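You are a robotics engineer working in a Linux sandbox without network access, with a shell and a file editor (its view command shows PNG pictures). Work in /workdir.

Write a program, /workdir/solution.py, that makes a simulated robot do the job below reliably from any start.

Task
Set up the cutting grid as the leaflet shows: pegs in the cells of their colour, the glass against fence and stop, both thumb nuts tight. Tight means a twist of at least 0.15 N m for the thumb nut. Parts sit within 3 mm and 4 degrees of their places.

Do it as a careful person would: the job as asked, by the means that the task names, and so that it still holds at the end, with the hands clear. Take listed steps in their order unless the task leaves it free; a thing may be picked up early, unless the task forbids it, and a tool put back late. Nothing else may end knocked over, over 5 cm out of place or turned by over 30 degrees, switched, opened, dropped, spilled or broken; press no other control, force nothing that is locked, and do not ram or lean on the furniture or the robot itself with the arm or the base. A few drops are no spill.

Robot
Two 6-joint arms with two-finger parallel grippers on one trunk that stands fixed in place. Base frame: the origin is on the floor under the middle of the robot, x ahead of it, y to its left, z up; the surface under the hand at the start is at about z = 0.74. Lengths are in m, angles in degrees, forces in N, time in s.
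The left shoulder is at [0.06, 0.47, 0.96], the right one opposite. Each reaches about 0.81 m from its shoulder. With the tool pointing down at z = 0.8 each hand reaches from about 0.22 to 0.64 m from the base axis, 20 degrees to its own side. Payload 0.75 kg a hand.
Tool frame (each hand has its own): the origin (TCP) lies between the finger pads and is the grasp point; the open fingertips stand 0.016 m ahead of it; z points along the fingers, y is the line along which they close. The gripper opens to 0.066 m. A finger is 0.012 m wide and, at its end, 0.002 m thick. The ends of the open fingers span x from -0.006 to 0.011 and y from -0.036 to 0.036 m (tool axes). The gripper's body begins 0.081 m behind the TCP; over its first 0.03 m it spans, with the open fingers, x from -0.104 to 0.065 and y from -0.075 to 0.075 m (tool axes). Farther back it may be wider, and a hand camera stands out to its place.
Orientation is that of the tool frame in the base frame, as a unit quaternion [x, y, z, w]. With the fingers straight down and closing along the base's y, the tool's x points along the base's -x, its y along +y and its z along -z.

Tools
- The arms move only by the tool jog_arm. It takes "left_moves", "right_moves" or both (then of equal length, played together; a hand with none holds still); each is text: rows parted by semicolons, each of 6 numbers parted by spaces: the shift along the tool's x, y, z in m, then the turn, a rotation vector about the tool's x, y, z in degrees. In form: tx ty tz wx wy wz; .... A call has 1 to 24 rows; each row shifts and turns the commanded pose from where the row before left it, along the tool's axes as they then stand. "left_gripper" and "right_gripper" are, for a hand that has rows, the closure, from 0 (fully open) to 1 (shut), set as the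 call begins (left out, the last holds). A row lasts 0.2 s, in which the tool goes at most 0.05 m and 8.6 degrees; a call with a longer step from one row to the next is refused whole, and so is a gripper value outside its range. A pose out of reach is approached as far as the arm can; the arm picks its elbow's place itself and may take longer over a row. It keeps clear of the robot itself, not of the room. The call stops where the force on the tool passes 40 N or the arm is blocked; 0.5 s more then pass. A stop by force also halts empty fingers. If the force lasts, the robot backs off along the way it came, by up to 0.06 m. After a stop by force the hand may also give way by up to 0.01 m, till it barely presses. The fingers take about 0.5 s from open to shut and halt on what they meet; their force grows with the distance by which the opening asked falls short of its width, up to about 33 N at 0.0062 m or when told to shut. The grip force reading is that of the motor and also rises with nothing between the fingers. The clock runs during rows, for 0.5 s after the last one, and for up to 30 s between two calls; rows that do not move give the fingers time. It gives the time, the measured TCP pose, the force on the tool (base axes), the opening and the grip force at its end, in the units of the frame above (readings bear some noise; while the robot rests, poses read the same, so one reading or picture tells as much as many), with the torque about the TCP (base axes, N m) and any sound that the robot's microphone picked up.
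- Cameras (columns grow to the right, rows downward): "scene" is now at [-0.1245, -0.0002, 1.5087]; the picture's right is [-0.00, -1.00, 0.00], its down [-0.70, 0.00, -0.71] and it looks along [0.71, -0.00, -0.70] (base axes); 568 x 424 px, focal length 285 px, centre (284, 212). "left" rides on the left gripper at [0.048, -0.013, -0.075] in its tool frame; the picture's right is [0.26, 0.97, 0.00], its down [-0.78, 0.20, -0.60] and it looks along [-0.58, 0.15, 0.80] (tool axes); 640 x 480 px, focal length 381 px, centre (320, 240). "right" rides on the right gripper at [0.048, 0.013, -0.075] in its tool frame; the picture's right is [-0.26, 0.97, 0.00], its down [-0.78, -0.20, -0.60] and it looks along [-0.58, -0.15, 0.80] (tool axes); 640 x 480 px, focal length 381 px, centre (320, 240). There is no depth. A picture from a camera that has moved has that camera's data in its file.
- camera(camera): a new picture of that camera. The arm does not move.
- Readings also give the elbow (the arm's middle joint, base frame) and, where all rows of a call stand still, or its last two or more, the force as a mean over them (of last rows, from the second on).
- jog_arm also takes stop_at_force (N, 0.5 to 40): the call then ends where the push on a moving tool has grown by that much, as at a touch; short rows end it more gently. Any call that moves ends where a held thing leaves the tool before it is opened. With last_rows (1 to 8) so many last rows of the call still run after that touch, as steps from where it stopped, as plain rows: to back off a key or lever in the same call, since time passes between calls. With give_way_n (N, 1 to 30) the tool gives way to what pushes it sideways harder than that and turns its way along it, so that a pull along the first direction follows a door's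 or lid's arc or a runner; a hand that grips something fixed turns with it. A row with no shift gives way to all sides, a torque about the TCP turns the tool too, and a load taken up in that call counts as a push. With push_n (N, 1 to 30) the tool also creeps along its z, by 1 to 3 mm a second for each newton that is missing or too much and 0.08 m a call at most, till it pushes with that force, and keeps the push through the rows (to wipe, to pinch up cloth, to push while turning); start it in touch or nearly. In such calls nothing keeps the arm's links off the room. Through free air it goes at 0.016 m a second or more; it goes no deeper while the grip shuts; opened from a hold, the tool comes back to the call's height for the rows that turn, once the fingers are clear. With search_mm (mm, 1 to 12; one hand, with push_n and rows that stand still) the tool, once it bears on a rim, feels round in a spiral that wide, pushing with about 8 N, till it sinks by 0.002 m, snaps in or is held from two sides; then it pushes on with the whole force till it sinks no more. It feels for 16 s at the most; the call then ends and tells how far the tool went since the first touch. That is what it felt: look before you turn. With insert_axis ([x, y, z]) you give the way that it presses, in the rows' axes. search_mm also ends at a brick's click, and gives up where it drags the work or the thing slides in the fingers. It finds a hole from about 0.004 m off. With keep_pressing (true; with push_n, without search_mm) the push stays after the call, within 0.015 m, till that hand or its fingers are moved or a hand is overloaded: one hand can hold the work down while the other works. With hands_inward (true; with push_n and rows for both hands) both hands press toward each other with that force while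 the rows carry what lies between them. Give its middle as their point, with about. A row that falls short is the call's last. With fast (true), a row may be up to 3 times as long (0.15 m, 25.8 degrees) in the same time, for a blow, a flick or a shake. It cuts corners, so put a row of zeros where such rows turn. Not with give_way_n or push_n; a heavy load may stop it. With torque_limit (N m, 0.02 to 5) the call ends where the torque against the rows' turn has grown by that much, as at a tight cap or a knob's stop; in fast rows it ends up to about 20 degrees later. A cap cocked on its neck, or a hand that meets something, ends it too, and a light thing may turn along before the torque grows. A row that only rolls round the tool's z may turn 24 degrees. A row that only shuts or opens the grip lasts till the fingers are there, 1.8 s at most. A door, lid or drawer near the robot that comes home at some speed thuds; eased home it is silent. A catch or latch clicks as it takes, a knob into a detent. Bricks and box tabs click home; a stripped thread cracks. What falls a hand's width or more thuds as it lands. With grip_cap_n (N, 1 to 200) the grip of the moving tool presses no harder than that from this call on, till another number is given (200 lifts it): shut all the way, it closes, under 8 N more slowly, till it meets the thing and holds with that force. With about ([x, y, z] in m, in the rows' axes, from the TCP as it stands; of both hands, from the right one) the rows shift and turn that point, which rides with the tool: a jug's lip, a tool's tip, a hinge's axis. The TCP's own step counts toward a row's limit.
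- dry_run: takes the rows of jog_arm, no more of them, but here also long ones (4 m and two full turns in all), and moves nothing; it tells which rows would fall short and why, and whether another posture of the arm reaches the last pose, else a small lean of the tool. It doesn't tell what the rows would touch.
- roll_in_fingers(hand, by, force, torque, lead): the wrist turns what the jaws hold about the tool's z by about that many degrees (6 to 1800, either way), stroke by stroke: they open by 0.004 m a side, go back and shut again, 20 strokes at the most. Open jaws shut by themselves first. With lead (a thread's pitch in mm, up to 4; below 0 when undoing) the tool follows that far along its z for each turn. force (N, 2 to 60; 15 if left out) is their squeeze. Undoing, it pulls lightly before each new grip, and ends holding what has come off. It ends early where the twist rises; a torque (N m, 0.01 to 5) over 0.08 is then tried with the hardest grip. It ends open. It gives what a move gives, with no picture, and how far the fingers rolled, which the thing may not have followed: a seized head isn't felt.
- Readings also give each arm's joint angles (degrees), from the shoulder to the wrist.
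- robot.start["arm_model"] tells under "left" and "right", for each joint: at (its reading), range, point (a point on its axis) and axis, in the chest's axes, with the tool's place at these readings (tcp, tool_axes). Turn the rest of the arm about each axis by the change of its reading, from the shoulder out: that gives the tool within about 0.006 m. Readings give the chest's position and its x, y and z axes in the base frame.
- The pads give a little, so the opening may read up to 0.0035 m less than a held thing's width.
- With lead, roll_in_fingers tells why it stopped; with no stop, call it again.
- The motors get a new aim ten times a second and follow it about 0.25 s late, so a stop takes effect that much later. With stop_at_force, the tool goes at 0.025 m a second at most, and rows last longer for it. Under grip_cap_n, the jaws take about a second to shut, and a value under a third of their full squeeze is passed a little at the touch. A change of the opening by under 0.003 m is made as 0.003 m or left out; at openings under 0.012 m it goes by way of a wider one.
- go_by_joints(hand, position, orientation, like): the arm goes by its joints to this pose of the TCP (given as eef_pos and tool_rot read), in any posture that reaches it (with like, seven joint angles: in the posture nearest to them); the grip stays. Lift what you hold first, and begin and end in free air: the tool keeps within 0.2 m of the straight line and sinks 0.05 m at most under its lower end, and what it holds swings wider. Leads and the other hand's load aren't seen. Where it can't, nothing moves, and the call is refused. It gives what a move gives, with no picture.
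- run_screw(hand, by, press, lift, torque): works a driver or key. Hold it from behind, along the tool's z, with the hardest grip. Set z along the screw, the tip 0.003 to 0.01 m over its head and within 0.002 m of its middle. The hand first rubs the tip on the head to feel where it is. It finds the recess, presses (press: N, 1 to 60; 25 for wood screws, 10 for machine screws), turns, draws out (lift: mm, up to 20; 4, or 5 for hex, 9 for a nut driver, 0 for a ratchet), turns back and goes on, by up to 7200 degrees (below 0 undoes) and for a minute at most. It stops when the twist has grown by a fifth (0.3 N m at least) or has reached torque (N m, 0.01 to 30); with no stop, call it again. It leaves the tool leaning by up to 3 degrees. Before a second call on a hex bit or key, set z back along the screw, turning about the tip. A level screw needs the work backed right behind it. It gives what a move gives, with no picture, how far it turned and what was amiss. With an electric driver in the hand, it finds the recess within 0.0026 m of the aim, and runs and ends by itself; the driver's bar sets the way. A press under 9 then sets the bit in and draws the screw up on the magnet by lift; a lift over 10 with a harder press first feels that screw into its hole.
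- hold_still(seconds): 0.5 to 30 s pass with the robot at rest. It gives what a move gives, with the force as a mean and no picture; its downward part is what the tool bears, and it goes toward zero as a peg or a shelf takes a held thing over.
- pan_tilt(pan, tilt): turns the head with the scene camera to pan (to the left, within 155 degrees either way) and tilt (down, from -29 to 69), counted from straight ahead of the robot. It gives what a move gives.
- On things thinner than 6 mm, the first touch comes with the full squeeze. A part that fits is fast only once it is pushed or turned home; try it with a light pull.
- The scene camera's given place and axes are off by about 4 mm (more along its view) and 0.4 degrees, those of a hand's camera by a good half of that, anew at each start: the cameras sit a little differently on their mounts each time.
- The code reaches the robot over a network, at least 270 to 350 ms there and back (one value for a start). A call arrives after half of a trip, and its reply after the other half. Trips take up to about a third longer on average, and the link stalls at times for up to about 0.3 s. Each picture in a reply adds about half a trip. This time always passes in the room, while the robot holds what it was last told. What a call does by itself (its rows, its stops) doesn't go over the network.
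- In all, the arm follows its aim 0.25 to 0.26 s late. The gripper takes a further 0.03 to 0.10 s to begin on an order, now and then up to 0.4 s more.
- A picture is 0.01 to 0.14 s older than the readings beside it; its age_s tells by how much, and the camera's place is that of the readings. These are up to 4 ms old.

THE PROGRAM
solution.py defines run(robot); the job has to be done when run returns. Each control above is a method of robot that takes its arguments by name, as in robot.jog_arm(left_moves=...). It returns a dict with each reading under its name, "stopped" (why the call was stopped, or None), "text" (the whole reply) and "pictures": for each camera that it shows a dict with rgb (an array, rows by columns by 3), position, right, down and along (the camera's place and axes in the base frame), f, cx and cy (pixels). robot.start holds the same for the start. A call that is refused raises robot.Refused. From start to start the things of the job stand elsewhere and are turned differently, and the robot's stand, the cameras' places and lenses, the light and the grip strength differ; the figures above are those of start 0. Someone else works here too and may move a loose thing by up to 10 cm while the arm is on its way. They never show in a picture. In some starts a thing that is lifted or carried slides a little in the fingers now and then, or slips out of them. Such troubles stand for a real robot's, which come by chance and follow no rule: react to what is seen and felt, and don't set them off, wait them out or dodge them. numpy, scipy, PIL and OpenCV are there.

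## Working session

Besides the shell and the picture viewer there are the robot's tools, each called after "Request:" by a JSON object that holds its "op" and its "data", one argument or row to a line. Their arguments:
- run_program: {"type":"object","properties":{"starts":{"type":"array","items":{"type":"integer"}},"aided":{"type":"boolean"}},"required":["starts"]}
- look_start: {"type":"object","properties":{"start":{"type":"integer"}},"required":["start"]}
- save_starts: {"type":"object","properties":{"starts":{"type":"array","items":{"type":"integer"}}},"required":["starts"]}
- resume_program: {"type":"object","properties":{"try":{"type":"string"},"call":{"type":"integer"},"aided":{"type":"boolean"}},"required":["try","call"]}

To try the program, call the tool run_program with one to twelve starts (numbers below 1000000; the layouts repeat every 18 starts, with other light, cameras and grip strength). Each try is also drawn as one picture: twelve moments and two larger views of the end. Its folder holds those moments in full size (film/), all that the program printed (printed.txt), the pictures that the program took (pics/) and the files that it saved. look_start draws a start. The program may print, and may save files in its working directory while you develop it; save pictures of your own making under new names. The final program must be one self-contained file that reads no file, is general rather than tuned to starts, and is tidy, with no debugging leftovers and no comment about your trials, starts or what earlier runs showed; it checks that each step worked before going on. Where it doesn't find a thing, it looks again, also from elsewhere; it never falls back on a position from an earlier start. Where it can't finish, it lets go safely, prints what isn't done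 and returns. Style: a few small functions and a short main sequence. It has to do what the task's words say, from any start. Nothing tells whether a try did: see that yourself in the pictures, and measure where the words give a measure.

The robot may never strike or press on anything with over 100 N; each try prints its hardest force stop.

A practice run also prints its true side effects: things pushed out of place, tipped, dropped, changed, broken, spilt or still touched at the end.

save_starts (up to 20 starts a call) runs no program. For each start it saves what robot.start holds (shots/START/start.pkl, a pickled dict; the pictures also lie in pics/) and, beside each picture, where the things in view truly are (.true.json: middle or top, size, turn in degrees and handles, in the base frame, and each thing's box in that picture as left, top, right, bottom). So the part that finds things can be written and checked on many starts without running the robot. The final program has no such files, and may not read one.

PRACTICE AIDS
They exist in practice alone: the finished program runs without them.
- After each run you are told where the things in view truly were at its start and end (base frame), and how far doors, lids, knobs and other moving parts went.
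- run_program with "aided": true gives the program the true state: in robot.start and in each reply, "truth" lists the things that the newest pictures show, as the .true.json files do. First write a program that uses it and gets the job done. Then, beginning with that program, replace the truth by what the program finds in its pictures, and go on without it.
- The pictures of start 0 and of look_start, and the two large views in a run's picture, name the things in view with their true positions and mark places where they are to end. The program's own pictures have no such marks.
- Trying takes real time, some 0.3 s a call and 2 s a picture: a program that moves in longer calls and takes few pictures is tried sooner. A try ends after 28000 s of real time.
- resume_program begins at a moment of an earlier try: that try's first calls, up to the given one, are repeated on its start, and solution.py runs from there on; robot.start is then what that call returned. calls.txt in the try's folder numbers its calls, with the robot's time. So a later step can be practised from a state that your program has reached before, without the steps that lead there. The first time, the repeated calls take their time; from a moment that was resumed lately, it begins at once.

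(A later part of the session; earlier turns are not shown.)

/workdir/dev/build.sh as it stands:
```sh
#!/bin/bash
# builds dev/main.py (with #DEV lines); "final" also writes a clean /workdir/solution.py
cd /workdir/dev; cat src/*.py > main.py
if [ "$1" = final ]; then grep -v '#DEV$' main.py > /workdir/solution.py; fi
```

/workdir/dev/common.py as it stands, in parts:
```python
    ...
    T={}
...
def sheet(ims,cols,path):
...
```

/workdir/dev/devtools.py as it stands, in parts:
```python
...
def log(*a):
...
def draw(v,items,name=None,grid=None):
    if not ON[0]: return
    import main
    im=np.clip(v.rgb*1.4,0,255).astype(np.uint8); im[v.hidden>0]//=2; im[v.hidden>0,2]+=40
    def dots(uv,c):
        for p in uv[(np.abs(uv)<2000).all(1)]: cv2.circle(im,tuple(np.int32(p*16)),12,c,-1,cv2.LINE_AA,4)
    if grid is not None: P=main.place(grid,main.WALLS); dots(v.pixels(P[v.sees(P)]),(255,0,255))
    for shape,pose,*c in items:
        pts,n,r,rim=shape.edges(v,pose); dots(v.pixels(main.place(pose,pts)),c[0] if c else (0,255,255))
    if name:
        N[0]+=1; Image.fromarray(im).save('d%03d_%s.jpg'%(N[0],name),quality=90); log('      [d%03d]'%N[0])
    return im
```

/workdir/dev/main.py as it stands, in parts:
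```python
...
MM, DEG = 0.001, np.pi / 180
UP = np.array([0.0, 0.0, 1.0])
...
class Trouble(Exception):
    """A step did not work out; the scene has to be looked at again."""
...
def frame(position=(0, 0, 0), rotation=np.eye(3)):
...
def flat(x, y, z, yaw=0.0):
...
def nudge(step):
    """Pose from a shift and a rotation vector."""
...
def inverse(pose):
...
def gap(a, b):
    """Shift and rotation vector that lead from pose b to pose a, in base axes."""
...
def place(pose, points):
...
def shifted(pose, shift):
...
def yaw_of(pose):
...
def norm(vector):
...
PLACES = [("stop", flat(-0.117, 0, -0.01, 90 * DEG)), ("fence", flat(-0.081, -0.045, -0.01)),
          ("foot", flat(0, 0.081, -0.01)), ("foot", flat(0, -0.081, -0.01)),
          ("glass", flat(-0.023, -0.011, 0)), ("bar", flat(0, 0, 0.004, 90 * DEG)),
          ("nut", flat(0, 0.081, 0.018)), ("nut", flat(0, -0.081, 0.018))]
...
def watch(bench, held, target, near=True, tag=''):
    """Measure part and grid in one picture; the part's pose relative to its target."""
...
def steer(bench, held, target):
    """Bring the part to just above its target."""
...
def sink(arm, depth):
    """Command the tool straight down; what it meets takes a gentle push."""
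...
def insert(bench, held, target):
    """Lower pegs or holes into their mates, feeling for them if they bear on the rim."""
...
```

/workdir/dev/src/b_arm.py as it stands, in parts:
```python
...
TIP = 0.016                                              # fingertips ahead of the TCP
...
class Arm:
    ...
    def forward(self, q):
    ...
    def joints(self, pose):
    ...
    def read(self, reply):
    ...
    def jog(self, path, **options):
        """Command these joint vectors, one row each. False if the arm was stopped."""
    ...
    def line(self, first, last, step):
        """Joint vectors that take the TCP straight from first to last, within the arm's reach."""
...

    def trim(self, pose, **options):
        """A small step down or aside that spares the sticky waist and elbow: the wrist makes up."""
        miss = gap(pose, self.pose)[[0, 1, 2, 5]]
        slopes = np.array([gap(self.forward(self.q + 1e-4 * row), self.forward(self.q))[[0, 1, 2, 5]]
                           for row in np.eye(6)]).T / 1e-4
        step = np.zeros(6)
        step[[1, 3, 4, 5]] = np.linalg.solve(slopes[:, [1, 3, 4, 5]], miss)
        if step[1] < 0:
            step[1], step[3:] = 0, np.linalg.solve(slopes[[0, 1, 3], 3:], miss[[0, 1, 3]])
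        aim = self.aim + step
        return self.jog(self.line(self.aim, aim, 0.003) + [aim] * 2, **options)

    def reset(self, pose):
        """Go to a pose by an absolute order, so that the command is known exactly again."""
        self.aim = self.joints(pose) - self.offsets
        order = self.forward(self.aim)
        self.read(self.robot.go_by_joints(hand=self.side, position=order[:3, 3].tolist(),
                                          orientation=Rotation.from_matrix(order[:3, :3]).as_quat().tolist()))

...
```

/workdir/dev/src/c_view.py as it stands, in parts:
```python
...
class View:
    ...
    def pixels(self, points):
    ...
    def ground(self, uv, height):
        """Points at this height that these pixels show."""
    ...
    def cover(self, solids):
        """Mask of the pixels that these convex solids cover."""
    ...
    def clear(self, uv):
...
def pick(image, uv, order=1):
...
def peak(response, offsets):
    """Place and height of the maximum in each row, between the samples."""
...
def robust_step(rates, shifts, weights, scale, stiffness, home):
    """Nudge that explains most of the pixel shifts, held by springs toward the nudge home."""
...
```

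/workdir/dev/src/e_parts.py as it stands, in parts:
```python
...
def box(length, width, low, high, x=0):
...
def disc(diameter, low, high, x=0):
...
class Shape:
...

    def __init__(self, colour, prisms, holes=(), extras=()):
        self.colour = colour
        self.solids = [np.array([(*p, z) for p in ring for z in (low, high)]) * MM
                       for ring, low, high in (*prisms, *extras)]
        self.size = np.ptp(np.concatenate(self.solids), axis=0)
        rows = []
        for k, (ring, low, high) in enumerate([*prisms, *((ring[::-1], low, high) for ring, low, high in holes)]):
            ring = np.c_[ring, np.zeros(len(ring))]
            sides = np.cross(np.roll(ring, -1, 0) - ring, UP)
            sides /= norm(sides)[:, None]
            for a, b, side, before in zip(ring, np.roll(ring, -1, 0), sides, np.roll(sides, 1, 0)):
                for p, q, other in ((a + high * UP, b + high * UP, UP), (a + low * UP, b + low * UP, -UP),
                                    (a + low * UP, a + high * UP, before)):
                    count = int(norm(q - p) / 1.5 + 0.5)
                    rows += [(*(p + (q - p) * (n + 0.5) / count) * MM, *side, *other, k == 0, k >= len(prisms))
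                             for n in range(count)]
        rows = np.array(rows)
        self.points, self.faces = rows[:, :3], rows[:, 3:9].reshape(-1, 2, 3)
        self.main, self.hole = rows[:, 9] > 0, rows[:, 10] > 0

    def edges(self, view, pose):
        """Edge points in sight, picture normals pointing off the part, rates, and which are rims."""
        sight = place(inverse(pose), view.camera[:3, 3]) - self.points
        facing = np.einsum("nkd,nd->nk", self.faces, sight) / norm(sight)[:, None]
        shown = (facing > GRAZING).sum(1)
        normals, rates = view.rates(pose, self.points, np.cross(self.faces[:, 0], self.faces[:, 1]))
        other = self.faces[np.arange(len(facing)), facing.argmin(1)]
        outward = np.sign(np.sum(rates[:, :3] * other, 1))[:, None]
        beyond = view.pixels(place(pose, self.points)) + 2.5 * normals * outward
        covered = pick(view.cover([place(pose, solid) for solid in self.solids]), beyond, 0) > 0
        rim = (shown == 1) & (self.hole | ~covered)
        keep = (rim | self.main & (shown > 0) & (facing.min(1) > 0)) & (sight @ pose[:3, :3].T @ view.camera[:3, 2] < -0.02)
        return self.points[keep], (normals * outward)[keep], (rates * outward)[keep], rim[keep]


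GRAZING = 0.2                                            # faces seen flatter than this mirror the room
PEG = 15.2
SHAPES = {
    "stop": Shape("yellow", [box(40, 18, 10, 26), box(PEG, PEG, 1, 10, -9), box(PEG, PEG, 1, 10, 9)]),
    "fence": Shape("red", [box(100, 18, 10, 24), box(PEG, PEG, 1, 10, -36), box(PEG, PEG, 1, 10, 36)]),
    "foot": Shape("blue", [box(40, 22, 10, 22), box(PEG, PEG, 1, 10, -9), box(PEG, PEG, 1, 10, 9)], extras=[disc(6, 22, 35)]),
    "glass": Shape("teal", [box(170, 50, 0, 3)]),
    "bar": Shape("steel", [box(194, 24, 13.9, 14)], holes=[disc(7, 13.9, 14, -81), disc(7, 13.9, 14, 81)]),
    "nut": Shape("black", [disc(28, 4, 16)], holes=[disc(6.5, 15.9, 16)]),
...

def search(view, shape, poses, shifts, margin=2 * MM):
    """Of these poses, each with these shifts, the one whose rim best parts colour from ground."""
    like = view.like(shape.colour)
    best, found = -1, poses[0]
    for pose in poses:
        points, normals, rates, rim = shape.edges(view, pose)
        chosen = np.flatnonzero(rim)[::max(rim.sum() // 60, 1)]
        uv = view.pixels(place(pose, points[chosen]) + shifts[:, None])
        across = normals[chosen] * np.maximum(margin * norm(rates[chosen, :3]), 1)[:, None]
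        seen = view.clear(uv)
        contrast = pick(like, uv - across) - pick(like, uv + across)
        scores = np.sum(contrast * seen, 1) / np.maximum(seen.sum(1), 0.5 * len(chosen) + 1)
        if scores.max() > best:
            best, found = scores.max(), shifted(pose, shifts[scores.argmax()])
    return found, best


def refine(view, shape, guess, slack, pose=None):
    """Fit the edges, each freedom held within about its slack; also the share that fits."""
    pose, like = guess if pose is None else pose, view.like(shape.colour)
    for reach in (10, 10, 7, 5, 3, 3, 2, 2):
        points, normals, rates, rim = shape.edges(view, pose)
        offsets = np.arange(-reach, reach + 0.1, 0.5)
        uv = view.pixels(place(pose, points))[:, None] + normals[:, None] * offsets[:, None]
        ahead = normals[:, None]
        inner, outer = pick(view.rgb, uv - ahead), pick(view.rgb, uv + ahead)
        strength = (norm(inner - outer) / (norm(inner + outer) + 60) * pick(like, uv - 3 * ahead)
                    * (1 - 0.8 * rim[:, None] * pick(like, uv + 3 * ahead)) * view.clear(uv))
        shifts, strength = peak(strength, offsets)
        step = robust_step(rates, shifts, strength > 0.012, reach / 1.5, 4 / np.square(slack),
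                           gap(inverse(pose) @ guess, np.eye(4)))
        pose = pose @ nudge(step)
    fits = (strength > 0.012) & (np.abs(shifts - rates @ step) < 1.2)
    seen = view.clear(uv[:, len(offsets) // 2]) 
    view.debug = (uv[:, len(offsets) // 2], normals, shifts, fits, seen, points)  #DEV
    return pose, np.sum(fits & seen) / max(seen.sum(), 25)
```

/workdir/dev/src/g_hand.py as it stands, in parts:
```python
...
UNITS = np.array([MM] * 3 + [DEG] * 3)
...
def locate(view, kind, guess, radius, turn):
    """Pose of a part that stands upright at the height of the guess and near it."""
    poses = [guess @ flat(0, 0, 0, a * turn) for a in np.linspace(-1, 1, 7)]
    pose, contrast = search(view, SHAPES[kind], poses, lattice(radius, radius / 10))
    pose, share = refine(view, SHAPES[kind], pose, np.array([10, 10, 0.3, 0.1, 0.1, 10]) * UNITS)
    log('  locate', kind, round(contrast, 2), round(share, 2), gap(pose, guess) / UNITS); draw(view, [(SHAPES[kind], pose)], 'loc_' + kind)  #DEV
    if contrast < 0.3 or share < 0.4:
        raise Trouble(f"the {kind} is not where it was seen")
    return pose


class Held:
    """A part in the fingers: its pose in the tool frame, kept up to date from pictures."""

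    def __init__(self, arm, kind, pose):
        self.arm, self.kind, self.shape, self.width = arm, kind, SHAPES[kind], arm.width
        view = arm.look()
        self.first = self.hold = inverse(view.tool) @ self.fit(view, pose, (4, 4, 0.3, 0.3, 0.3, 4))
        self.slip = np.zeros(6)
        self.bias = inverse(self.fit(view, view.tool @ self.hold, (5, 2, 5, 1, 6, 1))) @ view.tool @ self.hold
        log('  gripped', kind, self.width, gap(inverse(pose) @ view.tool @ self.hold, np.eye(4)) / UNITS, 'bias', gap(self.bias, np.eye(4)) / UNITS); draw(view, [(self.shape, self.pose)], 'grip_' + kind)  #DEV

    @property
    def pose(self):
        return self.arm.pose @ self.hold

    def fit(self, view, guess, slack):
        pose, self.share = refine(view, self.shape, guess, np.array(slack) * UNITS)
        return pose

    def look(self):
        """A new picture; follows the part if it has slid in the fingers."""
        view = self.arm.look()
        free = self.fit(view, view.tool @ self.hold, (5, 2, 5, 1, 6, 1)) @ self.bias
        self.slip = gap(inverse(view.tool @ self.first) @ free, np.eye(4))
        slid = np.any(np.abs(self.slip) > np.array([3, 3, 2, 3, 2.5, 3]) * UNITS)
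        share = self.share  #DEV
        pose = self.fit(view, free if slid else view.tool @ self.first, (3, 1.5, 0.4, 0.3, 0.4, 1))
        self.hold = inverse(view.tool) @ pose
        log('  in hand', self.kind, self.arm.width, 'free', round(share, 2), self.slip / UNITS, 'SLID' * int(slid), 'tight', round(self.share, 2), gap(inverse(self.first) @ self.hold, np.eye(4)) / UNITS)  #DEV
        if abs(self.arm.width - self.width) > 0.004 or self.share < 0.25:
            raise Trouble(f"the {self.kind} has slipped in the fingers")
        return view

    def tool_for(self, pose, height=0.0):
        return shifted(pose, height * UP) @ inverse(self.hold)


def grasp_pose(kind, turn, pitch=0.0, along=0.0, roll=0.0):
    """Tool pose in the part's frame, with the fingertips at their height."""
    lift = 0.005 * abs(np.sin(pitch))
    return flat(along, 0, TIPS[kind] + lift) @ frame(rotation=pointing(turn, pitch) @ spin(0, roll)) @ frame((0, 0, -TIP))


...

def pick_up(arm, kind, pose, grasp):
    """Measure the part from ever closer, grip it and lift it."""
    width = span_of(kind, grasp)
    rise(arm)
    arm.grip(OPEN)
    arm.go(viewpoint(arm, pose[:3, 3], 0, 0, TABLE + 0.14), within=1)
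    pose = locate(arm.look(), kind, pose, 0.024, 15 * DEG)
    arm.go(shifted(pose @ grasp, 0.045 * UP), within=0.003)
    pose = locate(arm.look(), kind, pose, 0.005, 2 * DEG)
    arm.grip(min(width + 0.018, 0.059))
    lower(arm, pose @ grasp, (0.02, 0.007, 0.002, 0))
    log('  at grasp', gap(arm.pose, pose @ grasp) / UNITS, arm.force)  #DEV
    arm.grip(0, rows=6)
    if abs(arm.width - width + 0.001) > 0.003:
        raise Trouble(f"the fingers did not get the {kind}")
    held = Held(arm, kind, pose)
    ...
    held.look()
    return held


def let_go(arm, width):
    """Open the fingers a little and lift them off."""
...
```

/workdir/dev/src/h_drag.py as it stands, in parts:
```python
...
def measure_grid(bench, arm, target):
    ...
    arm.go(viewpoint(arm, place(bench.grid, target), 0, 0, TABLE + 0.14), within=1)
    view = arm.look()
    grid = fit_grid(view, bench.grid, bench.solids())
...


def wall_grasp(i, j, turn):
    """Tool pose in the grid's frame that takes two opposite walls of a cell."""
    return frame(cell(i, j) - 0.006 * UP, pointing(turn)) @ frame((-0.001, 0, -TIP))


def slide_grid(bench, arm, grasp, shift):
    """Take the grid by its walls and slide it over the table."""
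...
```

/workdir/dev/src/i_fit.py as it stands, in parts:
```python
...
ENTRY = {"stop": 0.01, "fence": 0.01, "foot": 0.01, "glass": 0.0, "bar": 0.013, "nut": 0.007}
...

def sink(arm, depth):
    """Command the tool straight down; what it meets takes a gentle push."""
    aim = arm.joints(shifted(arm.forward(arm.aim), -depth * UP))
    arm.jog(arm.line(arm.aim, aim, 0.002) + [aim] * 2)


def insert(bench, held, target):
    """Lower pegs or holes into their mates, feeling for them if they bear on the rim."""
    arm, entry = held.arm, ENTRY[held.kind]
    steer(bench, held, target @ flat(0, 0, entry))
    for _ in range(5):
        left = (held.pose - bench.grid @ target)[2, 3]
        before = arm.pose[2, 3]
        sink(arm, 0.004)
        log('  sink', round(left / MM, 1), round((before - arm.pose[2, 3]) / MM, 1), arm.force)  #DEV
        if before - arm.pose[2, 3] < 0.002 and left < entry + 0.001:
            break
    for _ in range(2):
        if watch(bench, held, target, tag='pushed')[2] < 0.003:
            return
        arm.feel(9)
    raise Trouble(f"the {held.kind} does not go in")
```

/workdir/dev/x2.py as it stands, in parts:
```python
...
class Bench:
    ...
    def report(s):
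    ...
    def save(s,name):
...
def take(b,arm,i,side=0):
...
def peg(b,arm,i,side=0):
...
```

View /workdir/dev/v.png

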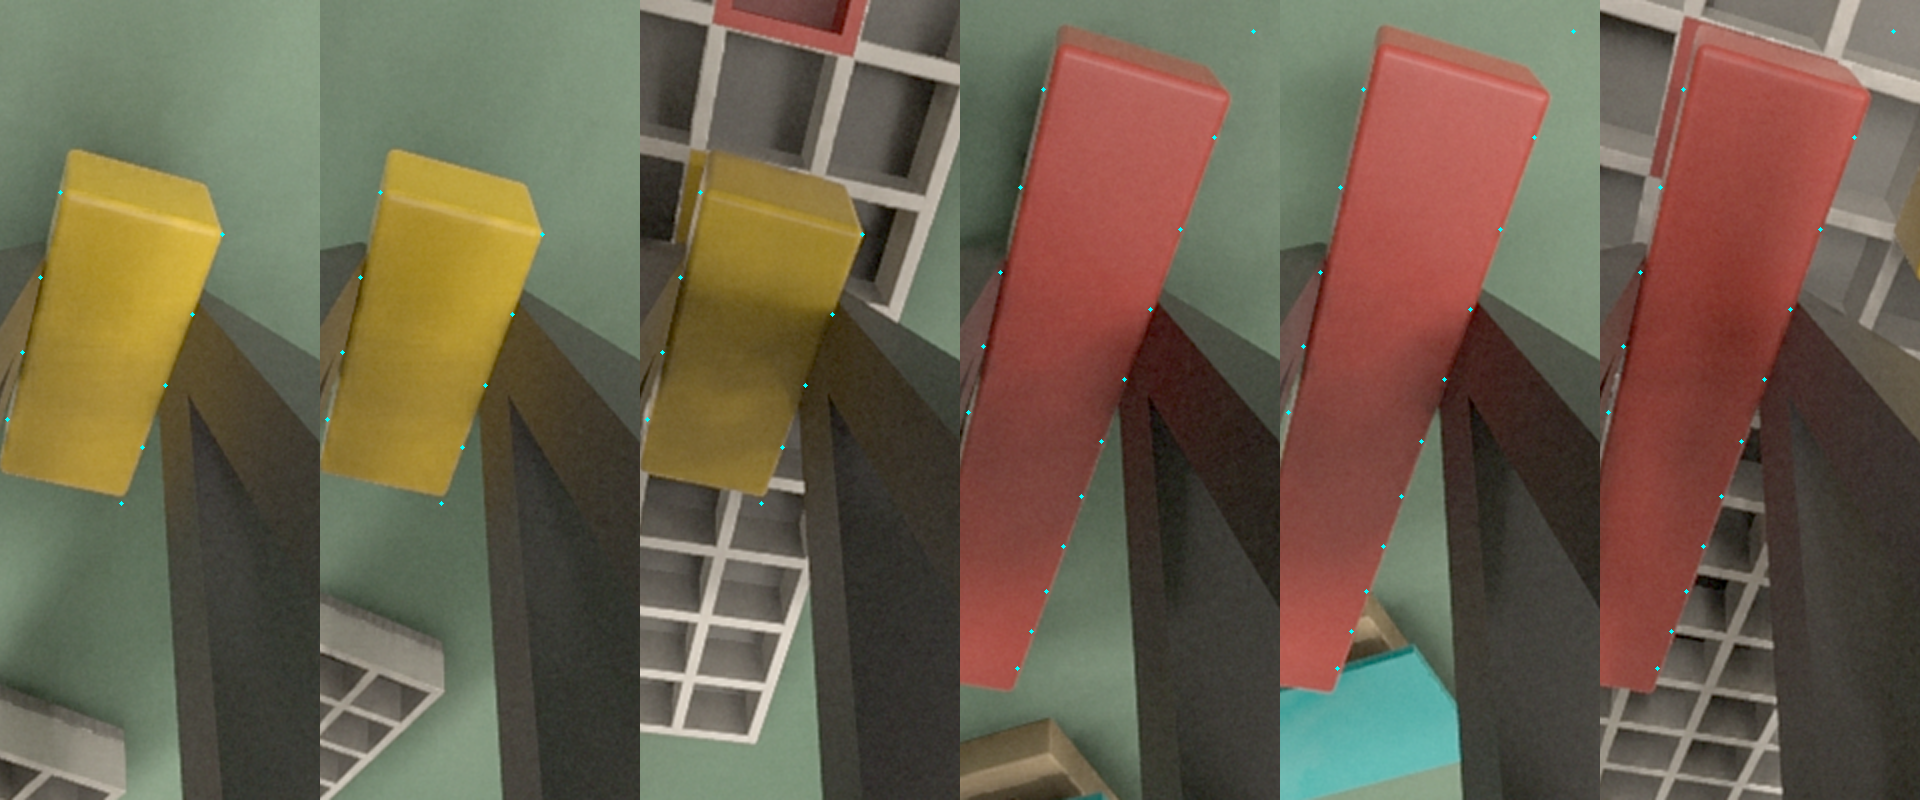

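```bash
cd /workdir/dev && python - <<'E'
s=open('src/e_parts.py').read()
old=s[s.index("    def edges(self"):s.index("PEG = 15.2")]
new='''    def edges(self, view, pose):
        """The outline: model points, their pixels, normals pointing off the part, and rates.

        Edges of faces that are seen nearly edge-on are left out: such faces mirror the room.
        """
        sight = place(inverse(pose), view.camera[:3, 3]) - self.points
        facing = np.einsum("nkd,nd->nk", self.faces, sight) / norm(sight)[:, None]
        normals, rates = view.rates(pose, self.points, np.cross(self.faces[:, 0], self.faces[:, 1]))
        outward = np.sign(np.sum(rates[:, :3] * self.faces[np.arange(len(facing)), facing.argmin(1)], 1))[:, None]
        normals, rates, uv = normals * outward, rates * outward, view.pixels(place(pose, self.points))
        covered = pick(view.cover([place(pose, solid) for solid in self.solids]), uv + 2.5 * normals, 0) > 0
        rim = (facing.max(1) > GRAZING) & ((facing.min(1) < 0) | self.flat) & (self.hole | ~covered)
        keep = rim & (sight @ pose[:3, :3].T @ view.camera[:3, 2] < -0.02)
        inset = self.rounding * (np.abs(facing).sum(1) / np.maximum(norm(facing), 1e-6) - 1) * norm(rates[:, :3])
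        return self.points[keep], (uv - normals * inset[:, None])[keep], normals[keep], rates[keep]


GRAZING = 0.25
'''
s=s.replace(old,new)
s=s.replace("def __init__(self, colour, prisms, holes=(), extras=()):\n        self.colour = colour","def __init__(self, colour, prisms, holes=(), extras=(), rounding=0.8):\n        self.colour, self.rounding = colour, rounding * MM")
s=s.replace("*side, *other, k == 0, k >= len(prisms))","*side, *other, high - low < 1, k >= len(prisms))").replace("self.main, self.hole =","self.flat, self.hole =")
s=s.replace("[box(170, 50, 0, 3)]),","[box(170, 50, 0, 3)], rounding=0),").replace("disc(7, 13.9, 14, 81)]),","disc(7, 13.9, 14, 81)], rounding=0),")
old=s[s.index("def search("):]
new='''def search(view, shape, poses, shifts, margin=2 * MM):
    """Of these poses, each with these shifts, the one whose outline best parts colour from ground."""
    like = view.like(shape.colour)
    best, found = -1, poses[0]
    for pose in poses:
        points, _, normals, rates = shape.edges(view, pose)
        chosen = slice(None, None, max(len(points) // 60, 1))
        uv = view.pixels(place(pose, points[chosen]) + shifts[:, None])
        across = normals[chosen] * np.maximum(margin * norm(rates[chosen, :3]), 1)[:, None]
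        seen = view.clear(uv)
        contrast = pick(like, uv - across) - pick(like, uv + across)
        scores = np.sum(contrast * seen, 1) / np.maximum(seen.sum(1), 0.5 * len(across) + 1)
        if scores.max() > best:
            best, found = scores.max(), shifted(pose, shifts[scores.argmax()])
    return found, best


def find_edges(view, colour, uv, normals, reach):
    """For each pixel: how far along its normal the colour ends, and whether it does so there."""
    like, offsets, ahead = view.like(colour), np.arange(-reach, reach + 0.1, 0.5), normals[:, None]
    uv = uv[:, None] + ahead * offsets[:, None]
    inner, outer = pick(view.rgb, uv - ahead), pick(view.rgb, uv + ahead)
    strength = (norm(inner - outer) / (norm(inner + outer) + 60) * pick(like, uv - 3 * ahead)
                * (1 - 0.8 * pick(like, uv + 3 * ahead)) * view.clear(uv))
    shifts, strength = peak(strength, offsets)
    return shifts, strength > 0.012


def refine(view, shape, guess, slack):
    """Fit the outline, each freedom held within about its slack; also the share that fits."""
    pose = guess
    for reach in (10, 10, 7, 5, 3, 3, 2, 2):
        _, uv, normals, rates = shape.edges(view, pose)
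        shifts, found = find_edges(view, shape.colour, uv, normals, reach)
        step = robust_step(rates, shifts, found, reach / 1.5, 100 / np.square(slack), gap(inverse(pose) @ guess, np.eye(4)))
        pose = pose @ nudge(step)
    seen = view.clear(uv)
    return pose, np.sum(seen & found & (np.abs(shifts - rates @ step) < 1.2)) / max(seen.sum(), 25)


'''
s=s.replace(old,new)
open('src/e_parts.py','w').write(s)

s=open('src/c_view.py').read()
open('src/c_view.py','w').write(s)

s=open('src/g_hand.py').read()
old=s[s.index("class Held"):s.index("def grasp_pose")]
new='''class Held:
    """A part that the fingers have just closed on: they centre it and turn it square."""

    def __init__(self, arm, kind, pose):
        self.arm, self.kind, self.shape, self.width = arm, kind, SHAPES[kind], arm.width
        self.origin = view = arm.look()
        hold = inverse(view.tool) @ pose
        side = hold[:3, np.abs(hold[1, :2]).argmax()]
        square = np.cross(side * np.sign(side[1]), [0, 1, 0]) * (kind != "nut")
        self.hold = frame((hold[0, 3], 0, hold[2, 3]), nudge(np.r_[0, 0, 0, square])[:3, :3] @ hold[:3, :3])
        self.origin, self.end = view.tool, self.far_end(view)
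        log('  gripped', kind, self.width, gap(self.hold, hold) / UNITS, 'end', self.end / MM); draw(view, [(self.shape, self.pose)], 'grip_' + kind)  #DEV

    @property
    def pose(self):
        return self.arm.pose @ self.hold

    def far_end(self, view):
        """How far the end that points away from the camera is seen beyond its expected place."""
        _, uv, normals, rates = self.shape.edges(view, view.tool @ self.hold)
        scale = -rates[:, :3] @ self.hold[0, :3]
        shifts, found = find_edges(view, self.shape.colour, uv, normals, 20)
        found &= scale > 0.5 * norm(rates[:, :3])
        return np.median(shifts[found] / scale[found]) if found.sum() > 2 else np.nan

    def look(self):
        """A new picture, after checking in it that the part has not slid."""
        view = self.arm.look()
        slide = self.far_end(view) - self.end
        log('  in hand', self.kind, self.arm.width, round(slide / MM, 2))  #DEV
        if abs(self.arm.width - self.width) > 0.003 or abs(slide) > 0.0015:
            draw(view, [(self.shape, self.pose)], 'slid_' + self.kind)  #DEV
            raise Trouble(f"the {self.kind} has slipped in the fingers")
        return view

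    def tool_for(self, pose, height=0.0):
        return shifted(pose, height * UP) @ inverse(self.hold)


'''
s=s.replace(old,new).replace("self.origin = view = arm.look()","view = arm.look()")
s=s.replace("np.array([10, 10, 0.3, 0.1, 0.1, 10]) * UNITS","np.array([30, 30, 0.05, 0.05, 0.05, 30]) * UNITS")
open('src/g_hand.py','w').write(s)
s=open('src/h_drag.py').read()
s=s.replace("frame((-0.001, 0, -TIP))","frame((-0.0022, 0, -TIP))")
open('src/h_drag.py','w').write(s)

s=open('src/b_arm.py').read()
old=s[s.index("    def trim(self"):s.index("    def reset(self")]
new='''    def slopes(self):
        """Change of the fingertips' x, y, z and yaw with each joint."""
        tips = [self.forward(self.q + 1e-4 * row) @ frame((0, 0, TIP)) for row in np.eye(7, 6)]
        return np.array([gap(tip, tips[6])[[0, 1, 2, 5]] for tip in tips[:6]]).T / 1e-4

    def trim(self, pose):
        """A small step down or aside that spares the sticky waist and elbow: the wrist makes up."""
        miss, slopes = gap(pose @ frame((0, 0, TIP)), self.pose @ frame((0, 0, TIP)))[[0, 1, 2, 5]], self.slopes()
        step = np.zeros(6)
        step[[1, 3, 4, 5]] = np.linalg.solve(slopes[:, [1, 3, 4, 5]], miss)
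        if step[1] < 0:
            step[1], step[3:] = 0, np.linalg.solve(slopes[[0, 1, 3], 3:], miss[[0, 1, 3]])
        aim = self.aim + step
        return self.jog(self.line(self.aim, aim, 0.003) + [aim] * 2)

    def circle(self, first, last, twist):
        """Wrist spiral between these radii, with some twisting to and fro."""
        count, centre, wrist = 21, self.aim, np.linalg.inv(self.slopes()[[0, 1, 3], 3:])
        angles = np.arange(count) * 2 * np.pi / 7
        steps = np.c_[np.linspace(first, last, count)[:, None] * np.c_[np.cos(angles), np.sin(angles)],
                      twist * np.sin(angles * 1.4)]
        self.jog([centre + np.r_[0, 0, 0, wrist @ step] for step in steps] + [centre] * 2)

'''
s=s.replace(old,new)
open('src/b_arm.py','w').write(s)
s=open('devtools.py').read()
s=s.replace("pts,n,r,rim=shape.edges(v,pose); dots(v.pixels(main.place(pose,pts)),","dots(shape.edges(v,pose)[1],")
open('devtools.py','w').write(s)
E
./build.sh; cd ..; cat > solution.py <<'E'
import sys; sys.path.insert(0,'/workdir/dev')
from x2 import *
def run(robot):
    b=Bench(robot,'/workdir/dev/cal4.pkl'); L,R=b.arms
    slide_grid(b,L,wall_grasp(1,2,0),np.array([-.06,.05,0])); log(b.grid[:3,3]/MM,yaw_of(b.grid)/DEG)
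    rng=np.random.default_rng(1)
    for i in(0,1):
        held,T=take(b,L,i); arm=L
        for r in(0,0,1,1,1.5,1.5,2,2,0):
            a=rng.uniform(0,6.28); off=flat(r*MM*np.cos(a),r*MM*np.sin(a),.01); log('---',off[:2,3]/MM)
            try:
                steer(b,held,T@off)
                def state(tag): log('  >',tag,gap(inverse(b.grid@T)@held.pose,np.eye(4))/U,arm.force,((arm.aim-arm.q)/DEG)); return (held.pose-b.grid@T)[2,3]
                left=state('start'); sink(arm,left-.007); left=state('sunk')
                for k in range(3):
                    if left<.0085: break
                    arm.circle(.002*k,.002*k+.003,.6*DEG); left=state('circled')
                if left<.0085:
                    sink(arm,left+.002); state('down'); watch(b,held,T,tag='pushed')
            except Trouble as e: log('TROUBLE',e); held.end=held.far_end(arm.look())
        let_go(arm,held.width); b.seated.append(PLACES[i])
    b.report(); b.save('s1.pkl')
E
```

```text
(no output)
```

Request:
{"op": "run_program", "data": {
  "starts": [4],
  "aided": true
}}

```text
start 4: the program ran to its end; ended at 514 s after 300 calls; force stops 0; side effects: none; picture: runs/023_start4/film.png
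truly, at the start (base frame, m): waffle cutting grid middle [0.402, -0.096, 0.748], turned -94.0 degrees; squaring fence middle [0.443, 0.325, 0.752], turned 139.0 degrees; glass stop middle [0.46, 0.143, 0.753], turned -167.0 degrees; bar foot middle [0.37, 0.182, 0.757], turned -91.0 degrees; bar foot middle [0.31, -0.416, 0.757], turned -27.0 degrees; long teal glass strip middle [0.556, 0.21, 0.759], turned -90.0 degrees; guide bar middle [0.54, -0.361, 0.747], turned 28.0 degrees; thumb nut middle [0.433, -0.283, 0.748], turned -176.0 degrees; thumb nut middle [0.326, -0.297, 0.748], turned 140.0 degrees; strip rest middle [0.556, 0.21, 0.749], turned -90.0 degrees
truly, at the end (base frame, m): waffle cutting grid middle [0.347, -0.056, 0.748], turned -94.0 degrees; squaring fence middle [0.308, 0.025, 0.768], turned 87.0 degrees; glass stop middle [0.355, 0.06, 0.759], turned -94.0 degrees; bar foot middle [0.37, 0.182, 0.757], turned -91.0 degrees; bar foot middle [0.31, -0.416, 0.757], turned -27.0 degrees; long teal glass strip middle [0.556, 0.21, 0.759], turned -90.0 degrees; guide bar middle [0.54, -0.361, 0.747], turned 28.0 degrees; thumb nut middle [0.433, -0.283, 0.748], turned -176.0 degrees; thumb nut middle [0.326, -0.297, 0.748], turned 140.0 degrees
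```

```bash
cd /workdir && W=150 dev/lg 023 | grep -vE "grid fit|in hand|wide miss|hover miss|low miss"
```

```text
  over cell [ 0.96 -0.41  8.06 -0.13  0.   -0.11] [ 1.6 -1.9  2.8]
  in cell [ 0.06 -0.1   0.08 -0.13  0.   -0.11] [-1.   1.3  4.7]
  walls 0.0203 [ 0.06 -0.1  -0.22 -0.13  0.   -0.11] [0.5 0.9 7.9]
  slid 0.0203 [ 3.41 -1.62  0.02 -0.39 -0.35  0.5 ] [ 7.2 -9.7 -6.6]
[341.03 -51.16 756.12] -94.5721535842743
===== stop
elbows 62.909511425163984 69.34027546173513
  locate stop 0.96 0.94 [-3.15 -5.   -0.    0.   -0.   -1.07]
  locate stop 1.0 1.0 [ 0.6  -0.21  0.   -0.    0.   -0.24]
  at grasp [ 0.2  -0.07  0.73 -0.41 -0.23 -0.08] [ 2.5 -3.1  3.1]
  gripped stop 0.0171 [ 0.   -0.75  0.    0.04 -0.    0.04] end -0.7436849654192229
--- [-0. -0.]
  > start [-0.45  0.01 10.56 -0.16 -0.04 -0.21] [ 1.2 -2.5  1.8] [-0.06 -0.5  -0.32 -0.01  0.16  0.18]
  > sunk [-0.55 -0.37  9.28 -0.29  0.03 -0.3 ] [-1.   1.1  4.1] [-0.09 -0.27 -0.27  0.16 -0.07 -0.03]
  > circled [ 0.09 -0.79  8.7  -0.39 -0.2  -0.3 ] [-0.7  2.1  4.1] [-0.06 -0.3  -0.34  0.02  0.25  0.08]
  > circled [-1.16 -1.01  7.48 -0.3   0.15 -0.41] [-5.1  5.4  0.7] [-0.03 -0.52 -0.18  0.27  0.02 -0.14]
  > down [-1.39 -0.58  0.59 -0.19  0.16 -0.41] [-2.   2.4  5. ] [-0.01 -0.23 -0.16  0.19 -0.37 -0.08]
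  pushed miss [ 0.47 -0.19  0.31 -0.03  0.14 -0.4 ] [-2.   2.4  5. ]
--- [ 0. -0.]
  > start [ 1.22 -0.02 10.6   0.28  0.07 -0.15] [-2.2  3.   2.1] [ 0.06 -0.69 -0.2  -0.16 -0.31  0.32]
  > sunk [ 2.68 -1.36 10.34 -0.15 -0.31 -0.03] [ 1.3 -0.7  2.8] [ 0.04 -0.29 -0.24 -0.18 -0.1   0.42]
  > circled [ 2.19 -2.31  8.45 -0.39 -0.21 -0.38] [ 2.8 -3.8  2. ] [ 0.05 -0.48 -0.29  0.08  0.27 -0.05]
  > down [ 1.98 -2.08  1.07 -0.5  -0.22 -0.27] [ 1.3 -1.5  3. ] [ 0.02 -0.05 -0.45  0.16  0.09 -0.01]
  pushed miss [ 0.88 -0.35  0.61 -0.41 -0.3  -0.02] [ 1.3 -1.5  3. ]
--- [0.62 0.79]
  > start [ 0.4   0.28 12.   -0.34  0.12  0.09] [ 2.  -2.1  2.6] [ 0.07 -0.49 -0.17 -0.09 -0.2   0.22]
  > sunk [ 1.12 -0.31  8.43 -0.52 -0.    0.14] [ 0.7 -1.   3.6] [ 0.04 -0.36 -0.12 -0.07 -0.17  0.24]
  > down [ 1.31 -0.67  0.57 -0.62 -0.12  0.14] [ 1.1 -1.3  8.6] [ 0.07 -0.05 -0.15 -0.11 -0.29  0.28]
  pushed miss [ 0.95 -0.65  0.2  -0.58 -0.07  0.1 ] [ 1.1 -1.3  8.6]
--- [ 0.95 -0.32]
  > start [ 0.66 -0.09 11.95  0.4   0.26  0.11] [-3.7  6.2  1. ] [-0.14 -0.6  -0.27 -0.02 -0.13  0.18]
  > sunk [ 0.14 -0.32  9.23  0.41  0.33  0.04] [-1.6  2.5  3.1] [-0.1  -0.38 -0.2   0.04 -0.46  0.12]
  > circled [ 0.35 -1.78  7.66  0.08  0.07  0.04] [ 0.7 -0.5  1.5] [-0.02 -0.48 -0.36  0.05  0.21  0.19]
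  > down [ 0.38 -2.09  0.48  0.08  0.07  0.03] [1.5 0.  4. ] [ 0.   -0.28 -0.21  0.05 -0.14  0.21]
  pushed miss [ 0.92 -0.72  0.22  0.16  0.07 -0.08] [1.5 0.  4. ]
--- [-0.57  1.39]
  > start [-0.25  1.15 12.37 -0.07  0.06  0.01] [-0.2 -2.4  3. ] [ 0.04 -0.38  0.05 -0.09 -0.12 -0.06]
  > sunk [ 0.08  0.25  9.06 -0.28 -0.08 -0.06] [-0.2 -1.4  5.8] [ 0.07 -0.14  0.05 -0.06 -0.1  -0.12]
  > circled [-0.82  1.52  4.95 -0.07  0.17  0.17] [-2.7  3.9  2.4] [ 0.03 -0.54 -0.1   0.    0.13  0.04]
  > down [-1.44  1.83  0.35  0.04  0.18  0.17] [-3.6  4.5  5.4] [ 0.09 -0.25 -0.14 -0.07 -0.21  0.14]
  pushed miss [ 0.32 -0.14  0.18  0.21  0.21 -0.1 ] [-3.6  4.5  5.4]
--- [-1.33  0.7 ]
  > start [-1.67  0.9  11.19  0.12  0.26  0.08] [-3.1  3.5  0.2] [ 0.08 -0.63 -0.41 -0.08  0.14  0.45]
  > sunk [-1.68  0.56 10.26  0.02  0.28  0.08] [-1.4  1.4  2.7] [ 0.07 -0.29 -0.34  0.02 -0.21  0.39]
  > circled [ 0.32  0.91  8.78 -0.07  0.04 -0.15] [-4.6  7.6  2.1] [-0.08 -0.47 -0.33 -0.13  0.18  0.09]
  > circled [ 0.88  0.02  8.69 -0.3   0.02 -0.38] [-0.9  2.3  2. ] [-0.12 -0.53 -0.24  0.02  0.34 -0.26]
  > circled [ 0.8  -1.04  9.   -0.41 -0.1  -0.15] [-2.6  2.4  2.6] [-0.03 -0.51 -0.19 -0.01  0.44  0.08]
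--- [ 0.93 -1.77]
  > start [ 0.62 -1.73 11.62  0.25 -0.21 -0.01] [-3.2  5.8  3.5] [ 0.01 -0.53 -0.14 -0.15 -0.68  0.05]
  > sunk [ 1.21 -2.68  9.79 -0.03 -0.29 -0.17] [-2.8  6.   8.2] [-0.03 -0.25 -0.07 -0.02 -0.77 -0.21]
  > circled [ 2.56 -3.98  8.32 -0.36 -0.43 -0.17] [-3.2  4.5  7.1] [-0.1  -0.49  0.06  0.1  -0.31 -0.34]
  > down [ 3.18 -4.01 -0.04 -0.46 -0.66 -0.18] [0.2 0.4 9.2] [-0.1  -0.21 -0.06 -0.05 -0.25 -0.26]
  pushed miss [ 1.11 -0.74 -0.16 -0.39 -0.62  0.11] [0.2 0.4 9.2]
--- [-1.68  1.08]
  > start [-1.27  0.9  10.55 -0.19  0.03  0.22] [-2.4  3.6  3.7] [ 0.07 -0.81  0.01 -0.19 -0.46  0.3 ]
  > sunk [-0.53  0.18  9.35 -0.39 -0.09  0.21] [-1.9  5.1  5.1] [ 0.05 -0.59  0.1  -0.16 -0.55  0.25]
  > circled [ 1.26 -1.65  8.19 -1.06 -0.27 -0.01] [0.8 1.3 2.9] [-0.12 -0.72  0.1   0.2   0.22 -0.34]
  > down [ 0.98 -1.07  0.12 -1.05 -0.38 -0.02] [0.8 0.6 6.6] [-0.09 -0.36 -0.14  0.09  0.16 -0.25]
  pushed miss [ 0.67 -0.33 -0.13 -0.98 -0.33  0.03] [0.8 0.6 6.6]
--- [-0. -0.]
  > start [-0.55 -0.3  10.18 -0.4   0.03  0.31] [ 0.4 -0.9  2.8] [ 0.16 -0.78 -0.05 -0.04 -0.18  0.52]
  > sunk [ 0.46 -0.95  9.1  -0.62 -0.1   0.3 ] [-1.5  1.3  3.7] [ 0.11 -0.59  0.04  0.01 -0.21  0.44]
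  > circled [ 0.77 -1.05  7.42 -0.84 -0.12 -0.15] [-0.8  1.1  1.9] [ 0.03 -0.69 -0.14  0.16  0.26 -0.18]
  > down [ 0.88 -1.15  0.04 -0.84 -0.12 -0.16] [-1.   0.2  5.8] [ 0.02 -0.51 -0.04  0.16 -0.03 -0.18]
  pushed miss [ 1.05 -0.78 -0.11 -0.72 -0.09 -0.12] [-1.   0.2  5.8]
===== fence
elbows 98.22954223179981 71.98832021844404
  locate fence 0.54 0.54 [-1.63 -4.67 -0.    0.    0.   -1.69]
  locate fence 1.0 0.99 [ 0.61  0.43  0.    0.   -0.    0.31]
  at grasp [-1.71  1.29 -0.73  0.06  0.14  0.17] [-1.2  0.3  4.1]
  gripped fence 0.0171 [ 0.   -0.47  0.    0.12  0.   -0.16] end 0.39343460111484635
--- [0. 0.]
TROUBLE the fence has slipped in the fingers
--- [ 0. -0.]
  > start [ 0.16  0.18 10.55 -0.18 -0.1  -0.2 ] [-3.3  3.7  0.9] [ 0.   -0.92  0.03  0.19  0.22 -0.47]
  > sunk [-0.13 -0.08  9.85 -0.18 -0.1  -0.04] [-1.1  1.2  3. ] [-0.   -0.67  0.21  0.19 -0.19 -0.31]
  > circled [ 1.43  0.03  7.46 -0.15 -0.42 -0.04] [-2.6  5.3  1.3] [-0.02 -0.89  0.1  -0.   -0.15 -0.22]
  > down [ 1.03 -0.09  1.08 -0.15 -0.42 -0.04] [-1.7  2.7  5.3] [-0.01 -0.63  0.3  -0.   -0.61 -0.21]
  pushed miss [ 0.92  0.16  0.75 -0.16 -0.23  0.11] [-1.7  2.7  5.3]
--- [-0.97 -0.24]
  > start [ 0.32 -0.17  9.25  0.22 -0.16  0.15] [-2.8  4.7  6.4] [ 0.01 -0.83  0.05  0.03 -0.89  0.26]
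  > sunk [ 0.17 -0.51  9.3   0.04 -0.02 -0.01] [-2.7  4.6  7.6] [ 0.01 -0.51 -0.08 -0.05 -0.87  0.14]
  > circled [-3.34 -2.41  8.38 -0.27  0.85 -0.26] [ 0.9 -1.1  3.2] [-0.05 -0.71  0.05  0.23  0.1  -0.32]
  > down [-3.77 -2.47  0.83 -0.36  0.93 -0.26] [ 0.2 -1.3  6.6] [-0.02 -0.41  0.1   0.2  -0.14 -0.27]
  pushed miss [ 0.4   0.03  0.63 -0.34  1.01 -0.18] [ 0.2 -1.3  6.6]
--- [-0.48  0.88]
TROUBLE the fence has slipped in the fingers
--- [ 0.36 -1.46]
  > start [ 0.29 -1.67 12.44  0.16  0.36  0.01] [ 0.6 -1.7  1. ] [ 0.11 -0.68 -0.1  -0.13  0.47  0.01]
  > sunk [ 0.09 -1.34 10.67  0.27  0.27 -0.29] [ 0.1 -0.4  6.1] [ 0.13 -0.39  0.17 -0.08 -0.22 -0.3 ]
  > circled [ 0.52 -0.72  5.73  0.45  0.12  0.03] [ 0.7 -0.2  1. ] [ 0.14 -0.94  0.14 -0.01  0.14 -0.01]
  > down [ 0.41 -0.52  1.24  0.45  0.13  0.03] [-0.9 -0.1  3.5] [ 0.16 -0.6   0.2  -0.01 -0.26  0.02]
  pushed miss [0.59 0.1  0.88 0.41 0.25 0.17] [-0.9 -0.1  3.5]
--- [-0.49  1.42]
TROUBLE the fence has slipped in the fingers
--- [-1.91  0.58]
TROUBLE the fence has slipped in the fingers
--- [1.33 1.49]
TROUBLE the fence has slipped in the fingers
--- [-0.  0.]
TROUBLE the fence has slipped in the fingers
TRUTH fence [-78.08 -44.56   0.  ] -179.0
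TRUTH stop [-116.28   -0.11  -10.  ] 90.0
SAVED s1.pkl t 514.0
```

```bash
cd /workdir && dev/lg 023 | grep "in hand" | awk '{printf "%s ",$5} END{print ""}'; cd dev; python - <<'E'
from common import *
import glob
fs=sorted(glob.glob('/workdir/runs/023_start4/d*slid*.jpg'))[:3]+sorted(glob.glob('/workdir/runs/023_start4/d*grip_fence.jpg'))+sorted(glob.glob('/workdir/runs/023_start4/d*low_fence.jpg'))[:1]
sheet([cv2.resize(np.array(Image.open(f))[280:420,210:340],None,fx=3,fy=3,interpolation=cv2.INTER_CUBIC) for f in fs],5,'v.png')
E
```

```text
-0.18 -0.21 -0.35 -0.36 -0.24 0.08 -0.31 -0.15 -0.38 -0.2 -0.19 -0.04 0.16 -0.14 -0.32 -0.32 -0.0 -0.25 -0.3 0.05 0.06 -0.28 0.03 -0.1 0.17 -0.27 0.09 -0.42 -0.05 -0.18 -0.1 0.36 -0.83 0.37 0.11 0.07 0.1 0.02 0.03 -0.22 0.33 0.09 -0.1 0.01 -0.39 0.05 0.23 -0.08 -0.3 -1.54 -0.45 0.47 -0.4 -0.96 -0.95 -0.39 -0.54 1.01 -0.55 -0.41 -0.41 nan 0.13 -0.95 -1.82 -0.77 -0.3 -0.62 -0.48 1.04 2.04 -1.22 -0.16 -1.42 -1.52 2.09 -1.92 
```

View /workdir/dev/v.png

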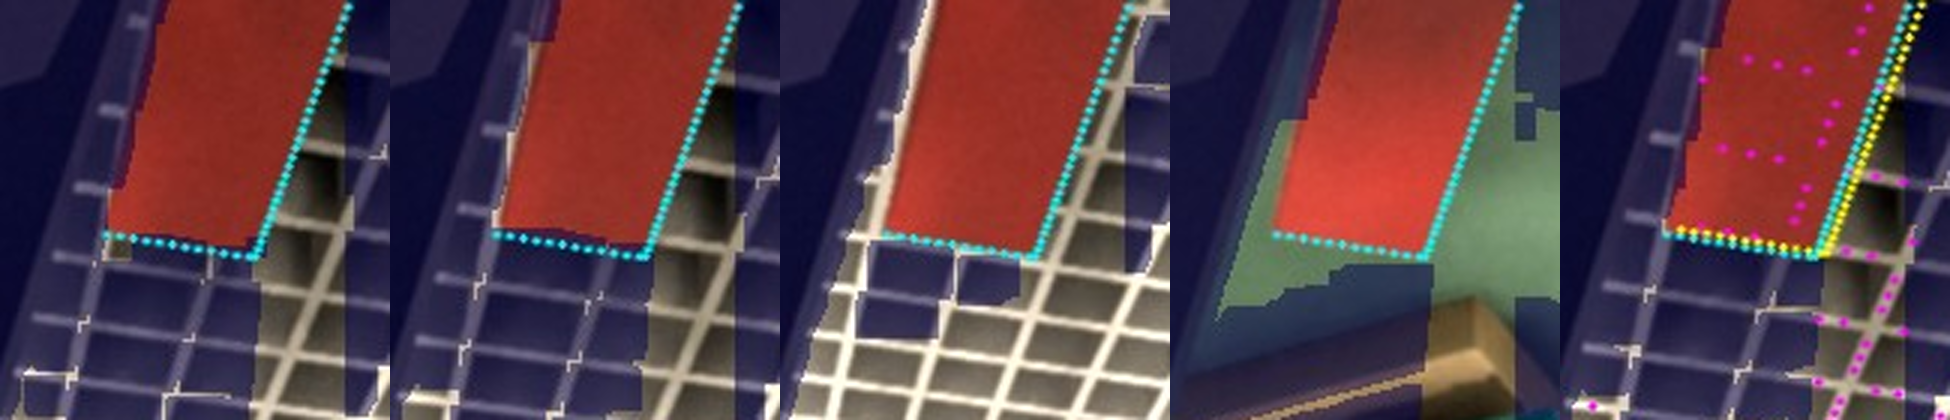

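```bash
cd /workdir/dev && python - <<'E'
s=open('src/e_parts.py').read()
s=s.replace("(1 - 0.8 * pick(like, uv + 3 * ahead)) * view.clear(uv))","(1 - 0.8 * pick(like, uv + 3 * ahead)))")
s=s.replace("""        shifts, found = find_edges(view, shape.colour, uv, normals, reach)
""","""        shifts, found = find_edges(view, shape.colour, uv, normals, reach)
        found &= view.clear(uv + normals * shifts[:, None])
""")
open('src/e_parts.py','w').write(s)
s=open('src/g_hand.py').read()
old=s[s.index("    def far_end"):s.index("    def tool_for")]
new='''    def far_end(self, view):
        """Pixels by which the end that points away from the camera lies beyond its expected place."""
        _, uv, normals, rates = self.shape.edges(view, view.tool @ self.hold)
        shifts, found = find_edges(view, self.shape.colour, uv, normals, 20)
        found &= normals[:, 1] > 0.75
        return np.median(shifts[found]) if found.sum() > 2 else np.nan

    def look(self):
        """A new picture, after checking in it that the part has not slid."""
        view = self.arm.look()
        slide = self.far_end(view) - self.end
        log('  in hand', self.kind, self.arm.width, round(slide, 2))  #DEV
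        if abs(self.arm.width - self.width) > 0.003 or abs(slide) > 4:
            draw(view, [(self.shape, self.pose)], 'slid_' + self.kind)  #DEV
            raise Trouble(f"the {self.kind} has slipped in the fingers")
        return view

'''
s=s.replace(old,new).replace("self.end / MM)","self.end)")
s=s.replace('''def pick_up(''','''def sink(arm, depth):
    """Command the tool straight down."""
    aim = arm.joints(shifted(arm.forward(arm.aim), -depth * UP))
    arm.jog(arm.line(arm.aim, aim, 0.002) + [aim] * 2)


def press(arm, level, force):
    """Sink in small steps until the TCP is at that level or the tool reads that force."""
    for _ in range(12):
        left = arm.pose[2, 3] - level
        if left < 0.3 * MM or arm.force[2] > force:
            return
        sink(arm, min(left + 0.5 * MM, 3 * MM))
        log('   press', round((arm.pose[2, 3] - level) / MM, 1), arm.force)  #DEV


def pick_up(''')
s=s.replace('''    log('  at grasp',''','''    if kind == "glass":
        press(arm, (pose @ grasp)[2, 3] - 0.002, arm.force[2] + 1.5)
    log('  at grasp',''')
open('src/g_hand.py','w').write(s)
s=open('src/i_fit.py').read()
old=s[s.index("def sink("):]
new='''def insert(bench, held, target):
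    """Lower pegs or holes into their mates, circling as long as they bear on the rim."""
    arm = held.arm
    steer(bench, held, target @ flat(0, 0, ENTRY[held.kind]))
    level, force = held.tool_for(bench.grid @ target)[2, 3], min(max(arm.force[2], 2), 5) + 3.5
    for radius in np.array([1, 2, 3, 4, 5, 6]) * MM:
        press(arm, level - 0.002, force)
        if arm.pose[2, 3] < level + 0.002:
            watch(bench, held, target, tag='pushed')  #DEV
            return
        arm.circle(radius - MM, radius + MM, radius / 0.25)
        log('   circled', gap(inverse(bench.grid @ target) @ held.pose, np.eye(4)) / UNITS, arm.force)  #DEV
    raise Trouble(f"the {held.kind} does not go in")


def lay_glass(bench, held, target):
    """Set the glass down clear of fence and stop, then slide it against both."""
    arm, clear = held.arm, flat(0.003, 0.003, 0) @ target
    steer(bench, held, clear)
    press(arm, held.tool_for(bench.grid @ target)[2, 3] - 0.001, arm.force[2] + 1.5)
    watch(bench, held, target, tag='down')
    for aim in (flat(0.003, -0.002, 0), flat(-0.002, -0.0015, 0), flat(-0.0015, -0.001, 0)):
        arm.trim(held.tool_for(bench.grid @ aim @ target))
        watch(bench, held, target, tag='slid')

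'''
s=s.replace(old,new)
open('src/i_fit.py','w').write(s)
E
./build.sh; cd ..; cat > solution.py <<'E'
import sys; sys.path.insert(0,'/workdir/dev')
from x2 import *
def run(robot):
    b=Bench(robot,'/workdir/dev/cal4.pkl'); L,R=b.arms
    slide_grid(b,L,wall_grasp(1,2,0),np.array([-.06,.055,0]))
    peg(b,L,0); peg(b,L,1); peg(b,L,3,1)
    slide_grid(b,R,wall_grasp(13,5,np.pi),np.array([0,-.03,0]))
    peg(b,R,2,-1); b.report(); b.save('s1.pkl')
    held,T=take(b,L,4); lay_glass(b,held,T); let_go(L,.046); b.seated.append(PLACES[4]); b.report(); b.save('s2.pkl')
    peg(b,R,5); b.report(); b.save('s3.pkl')
E
```

```text
(no output)
```

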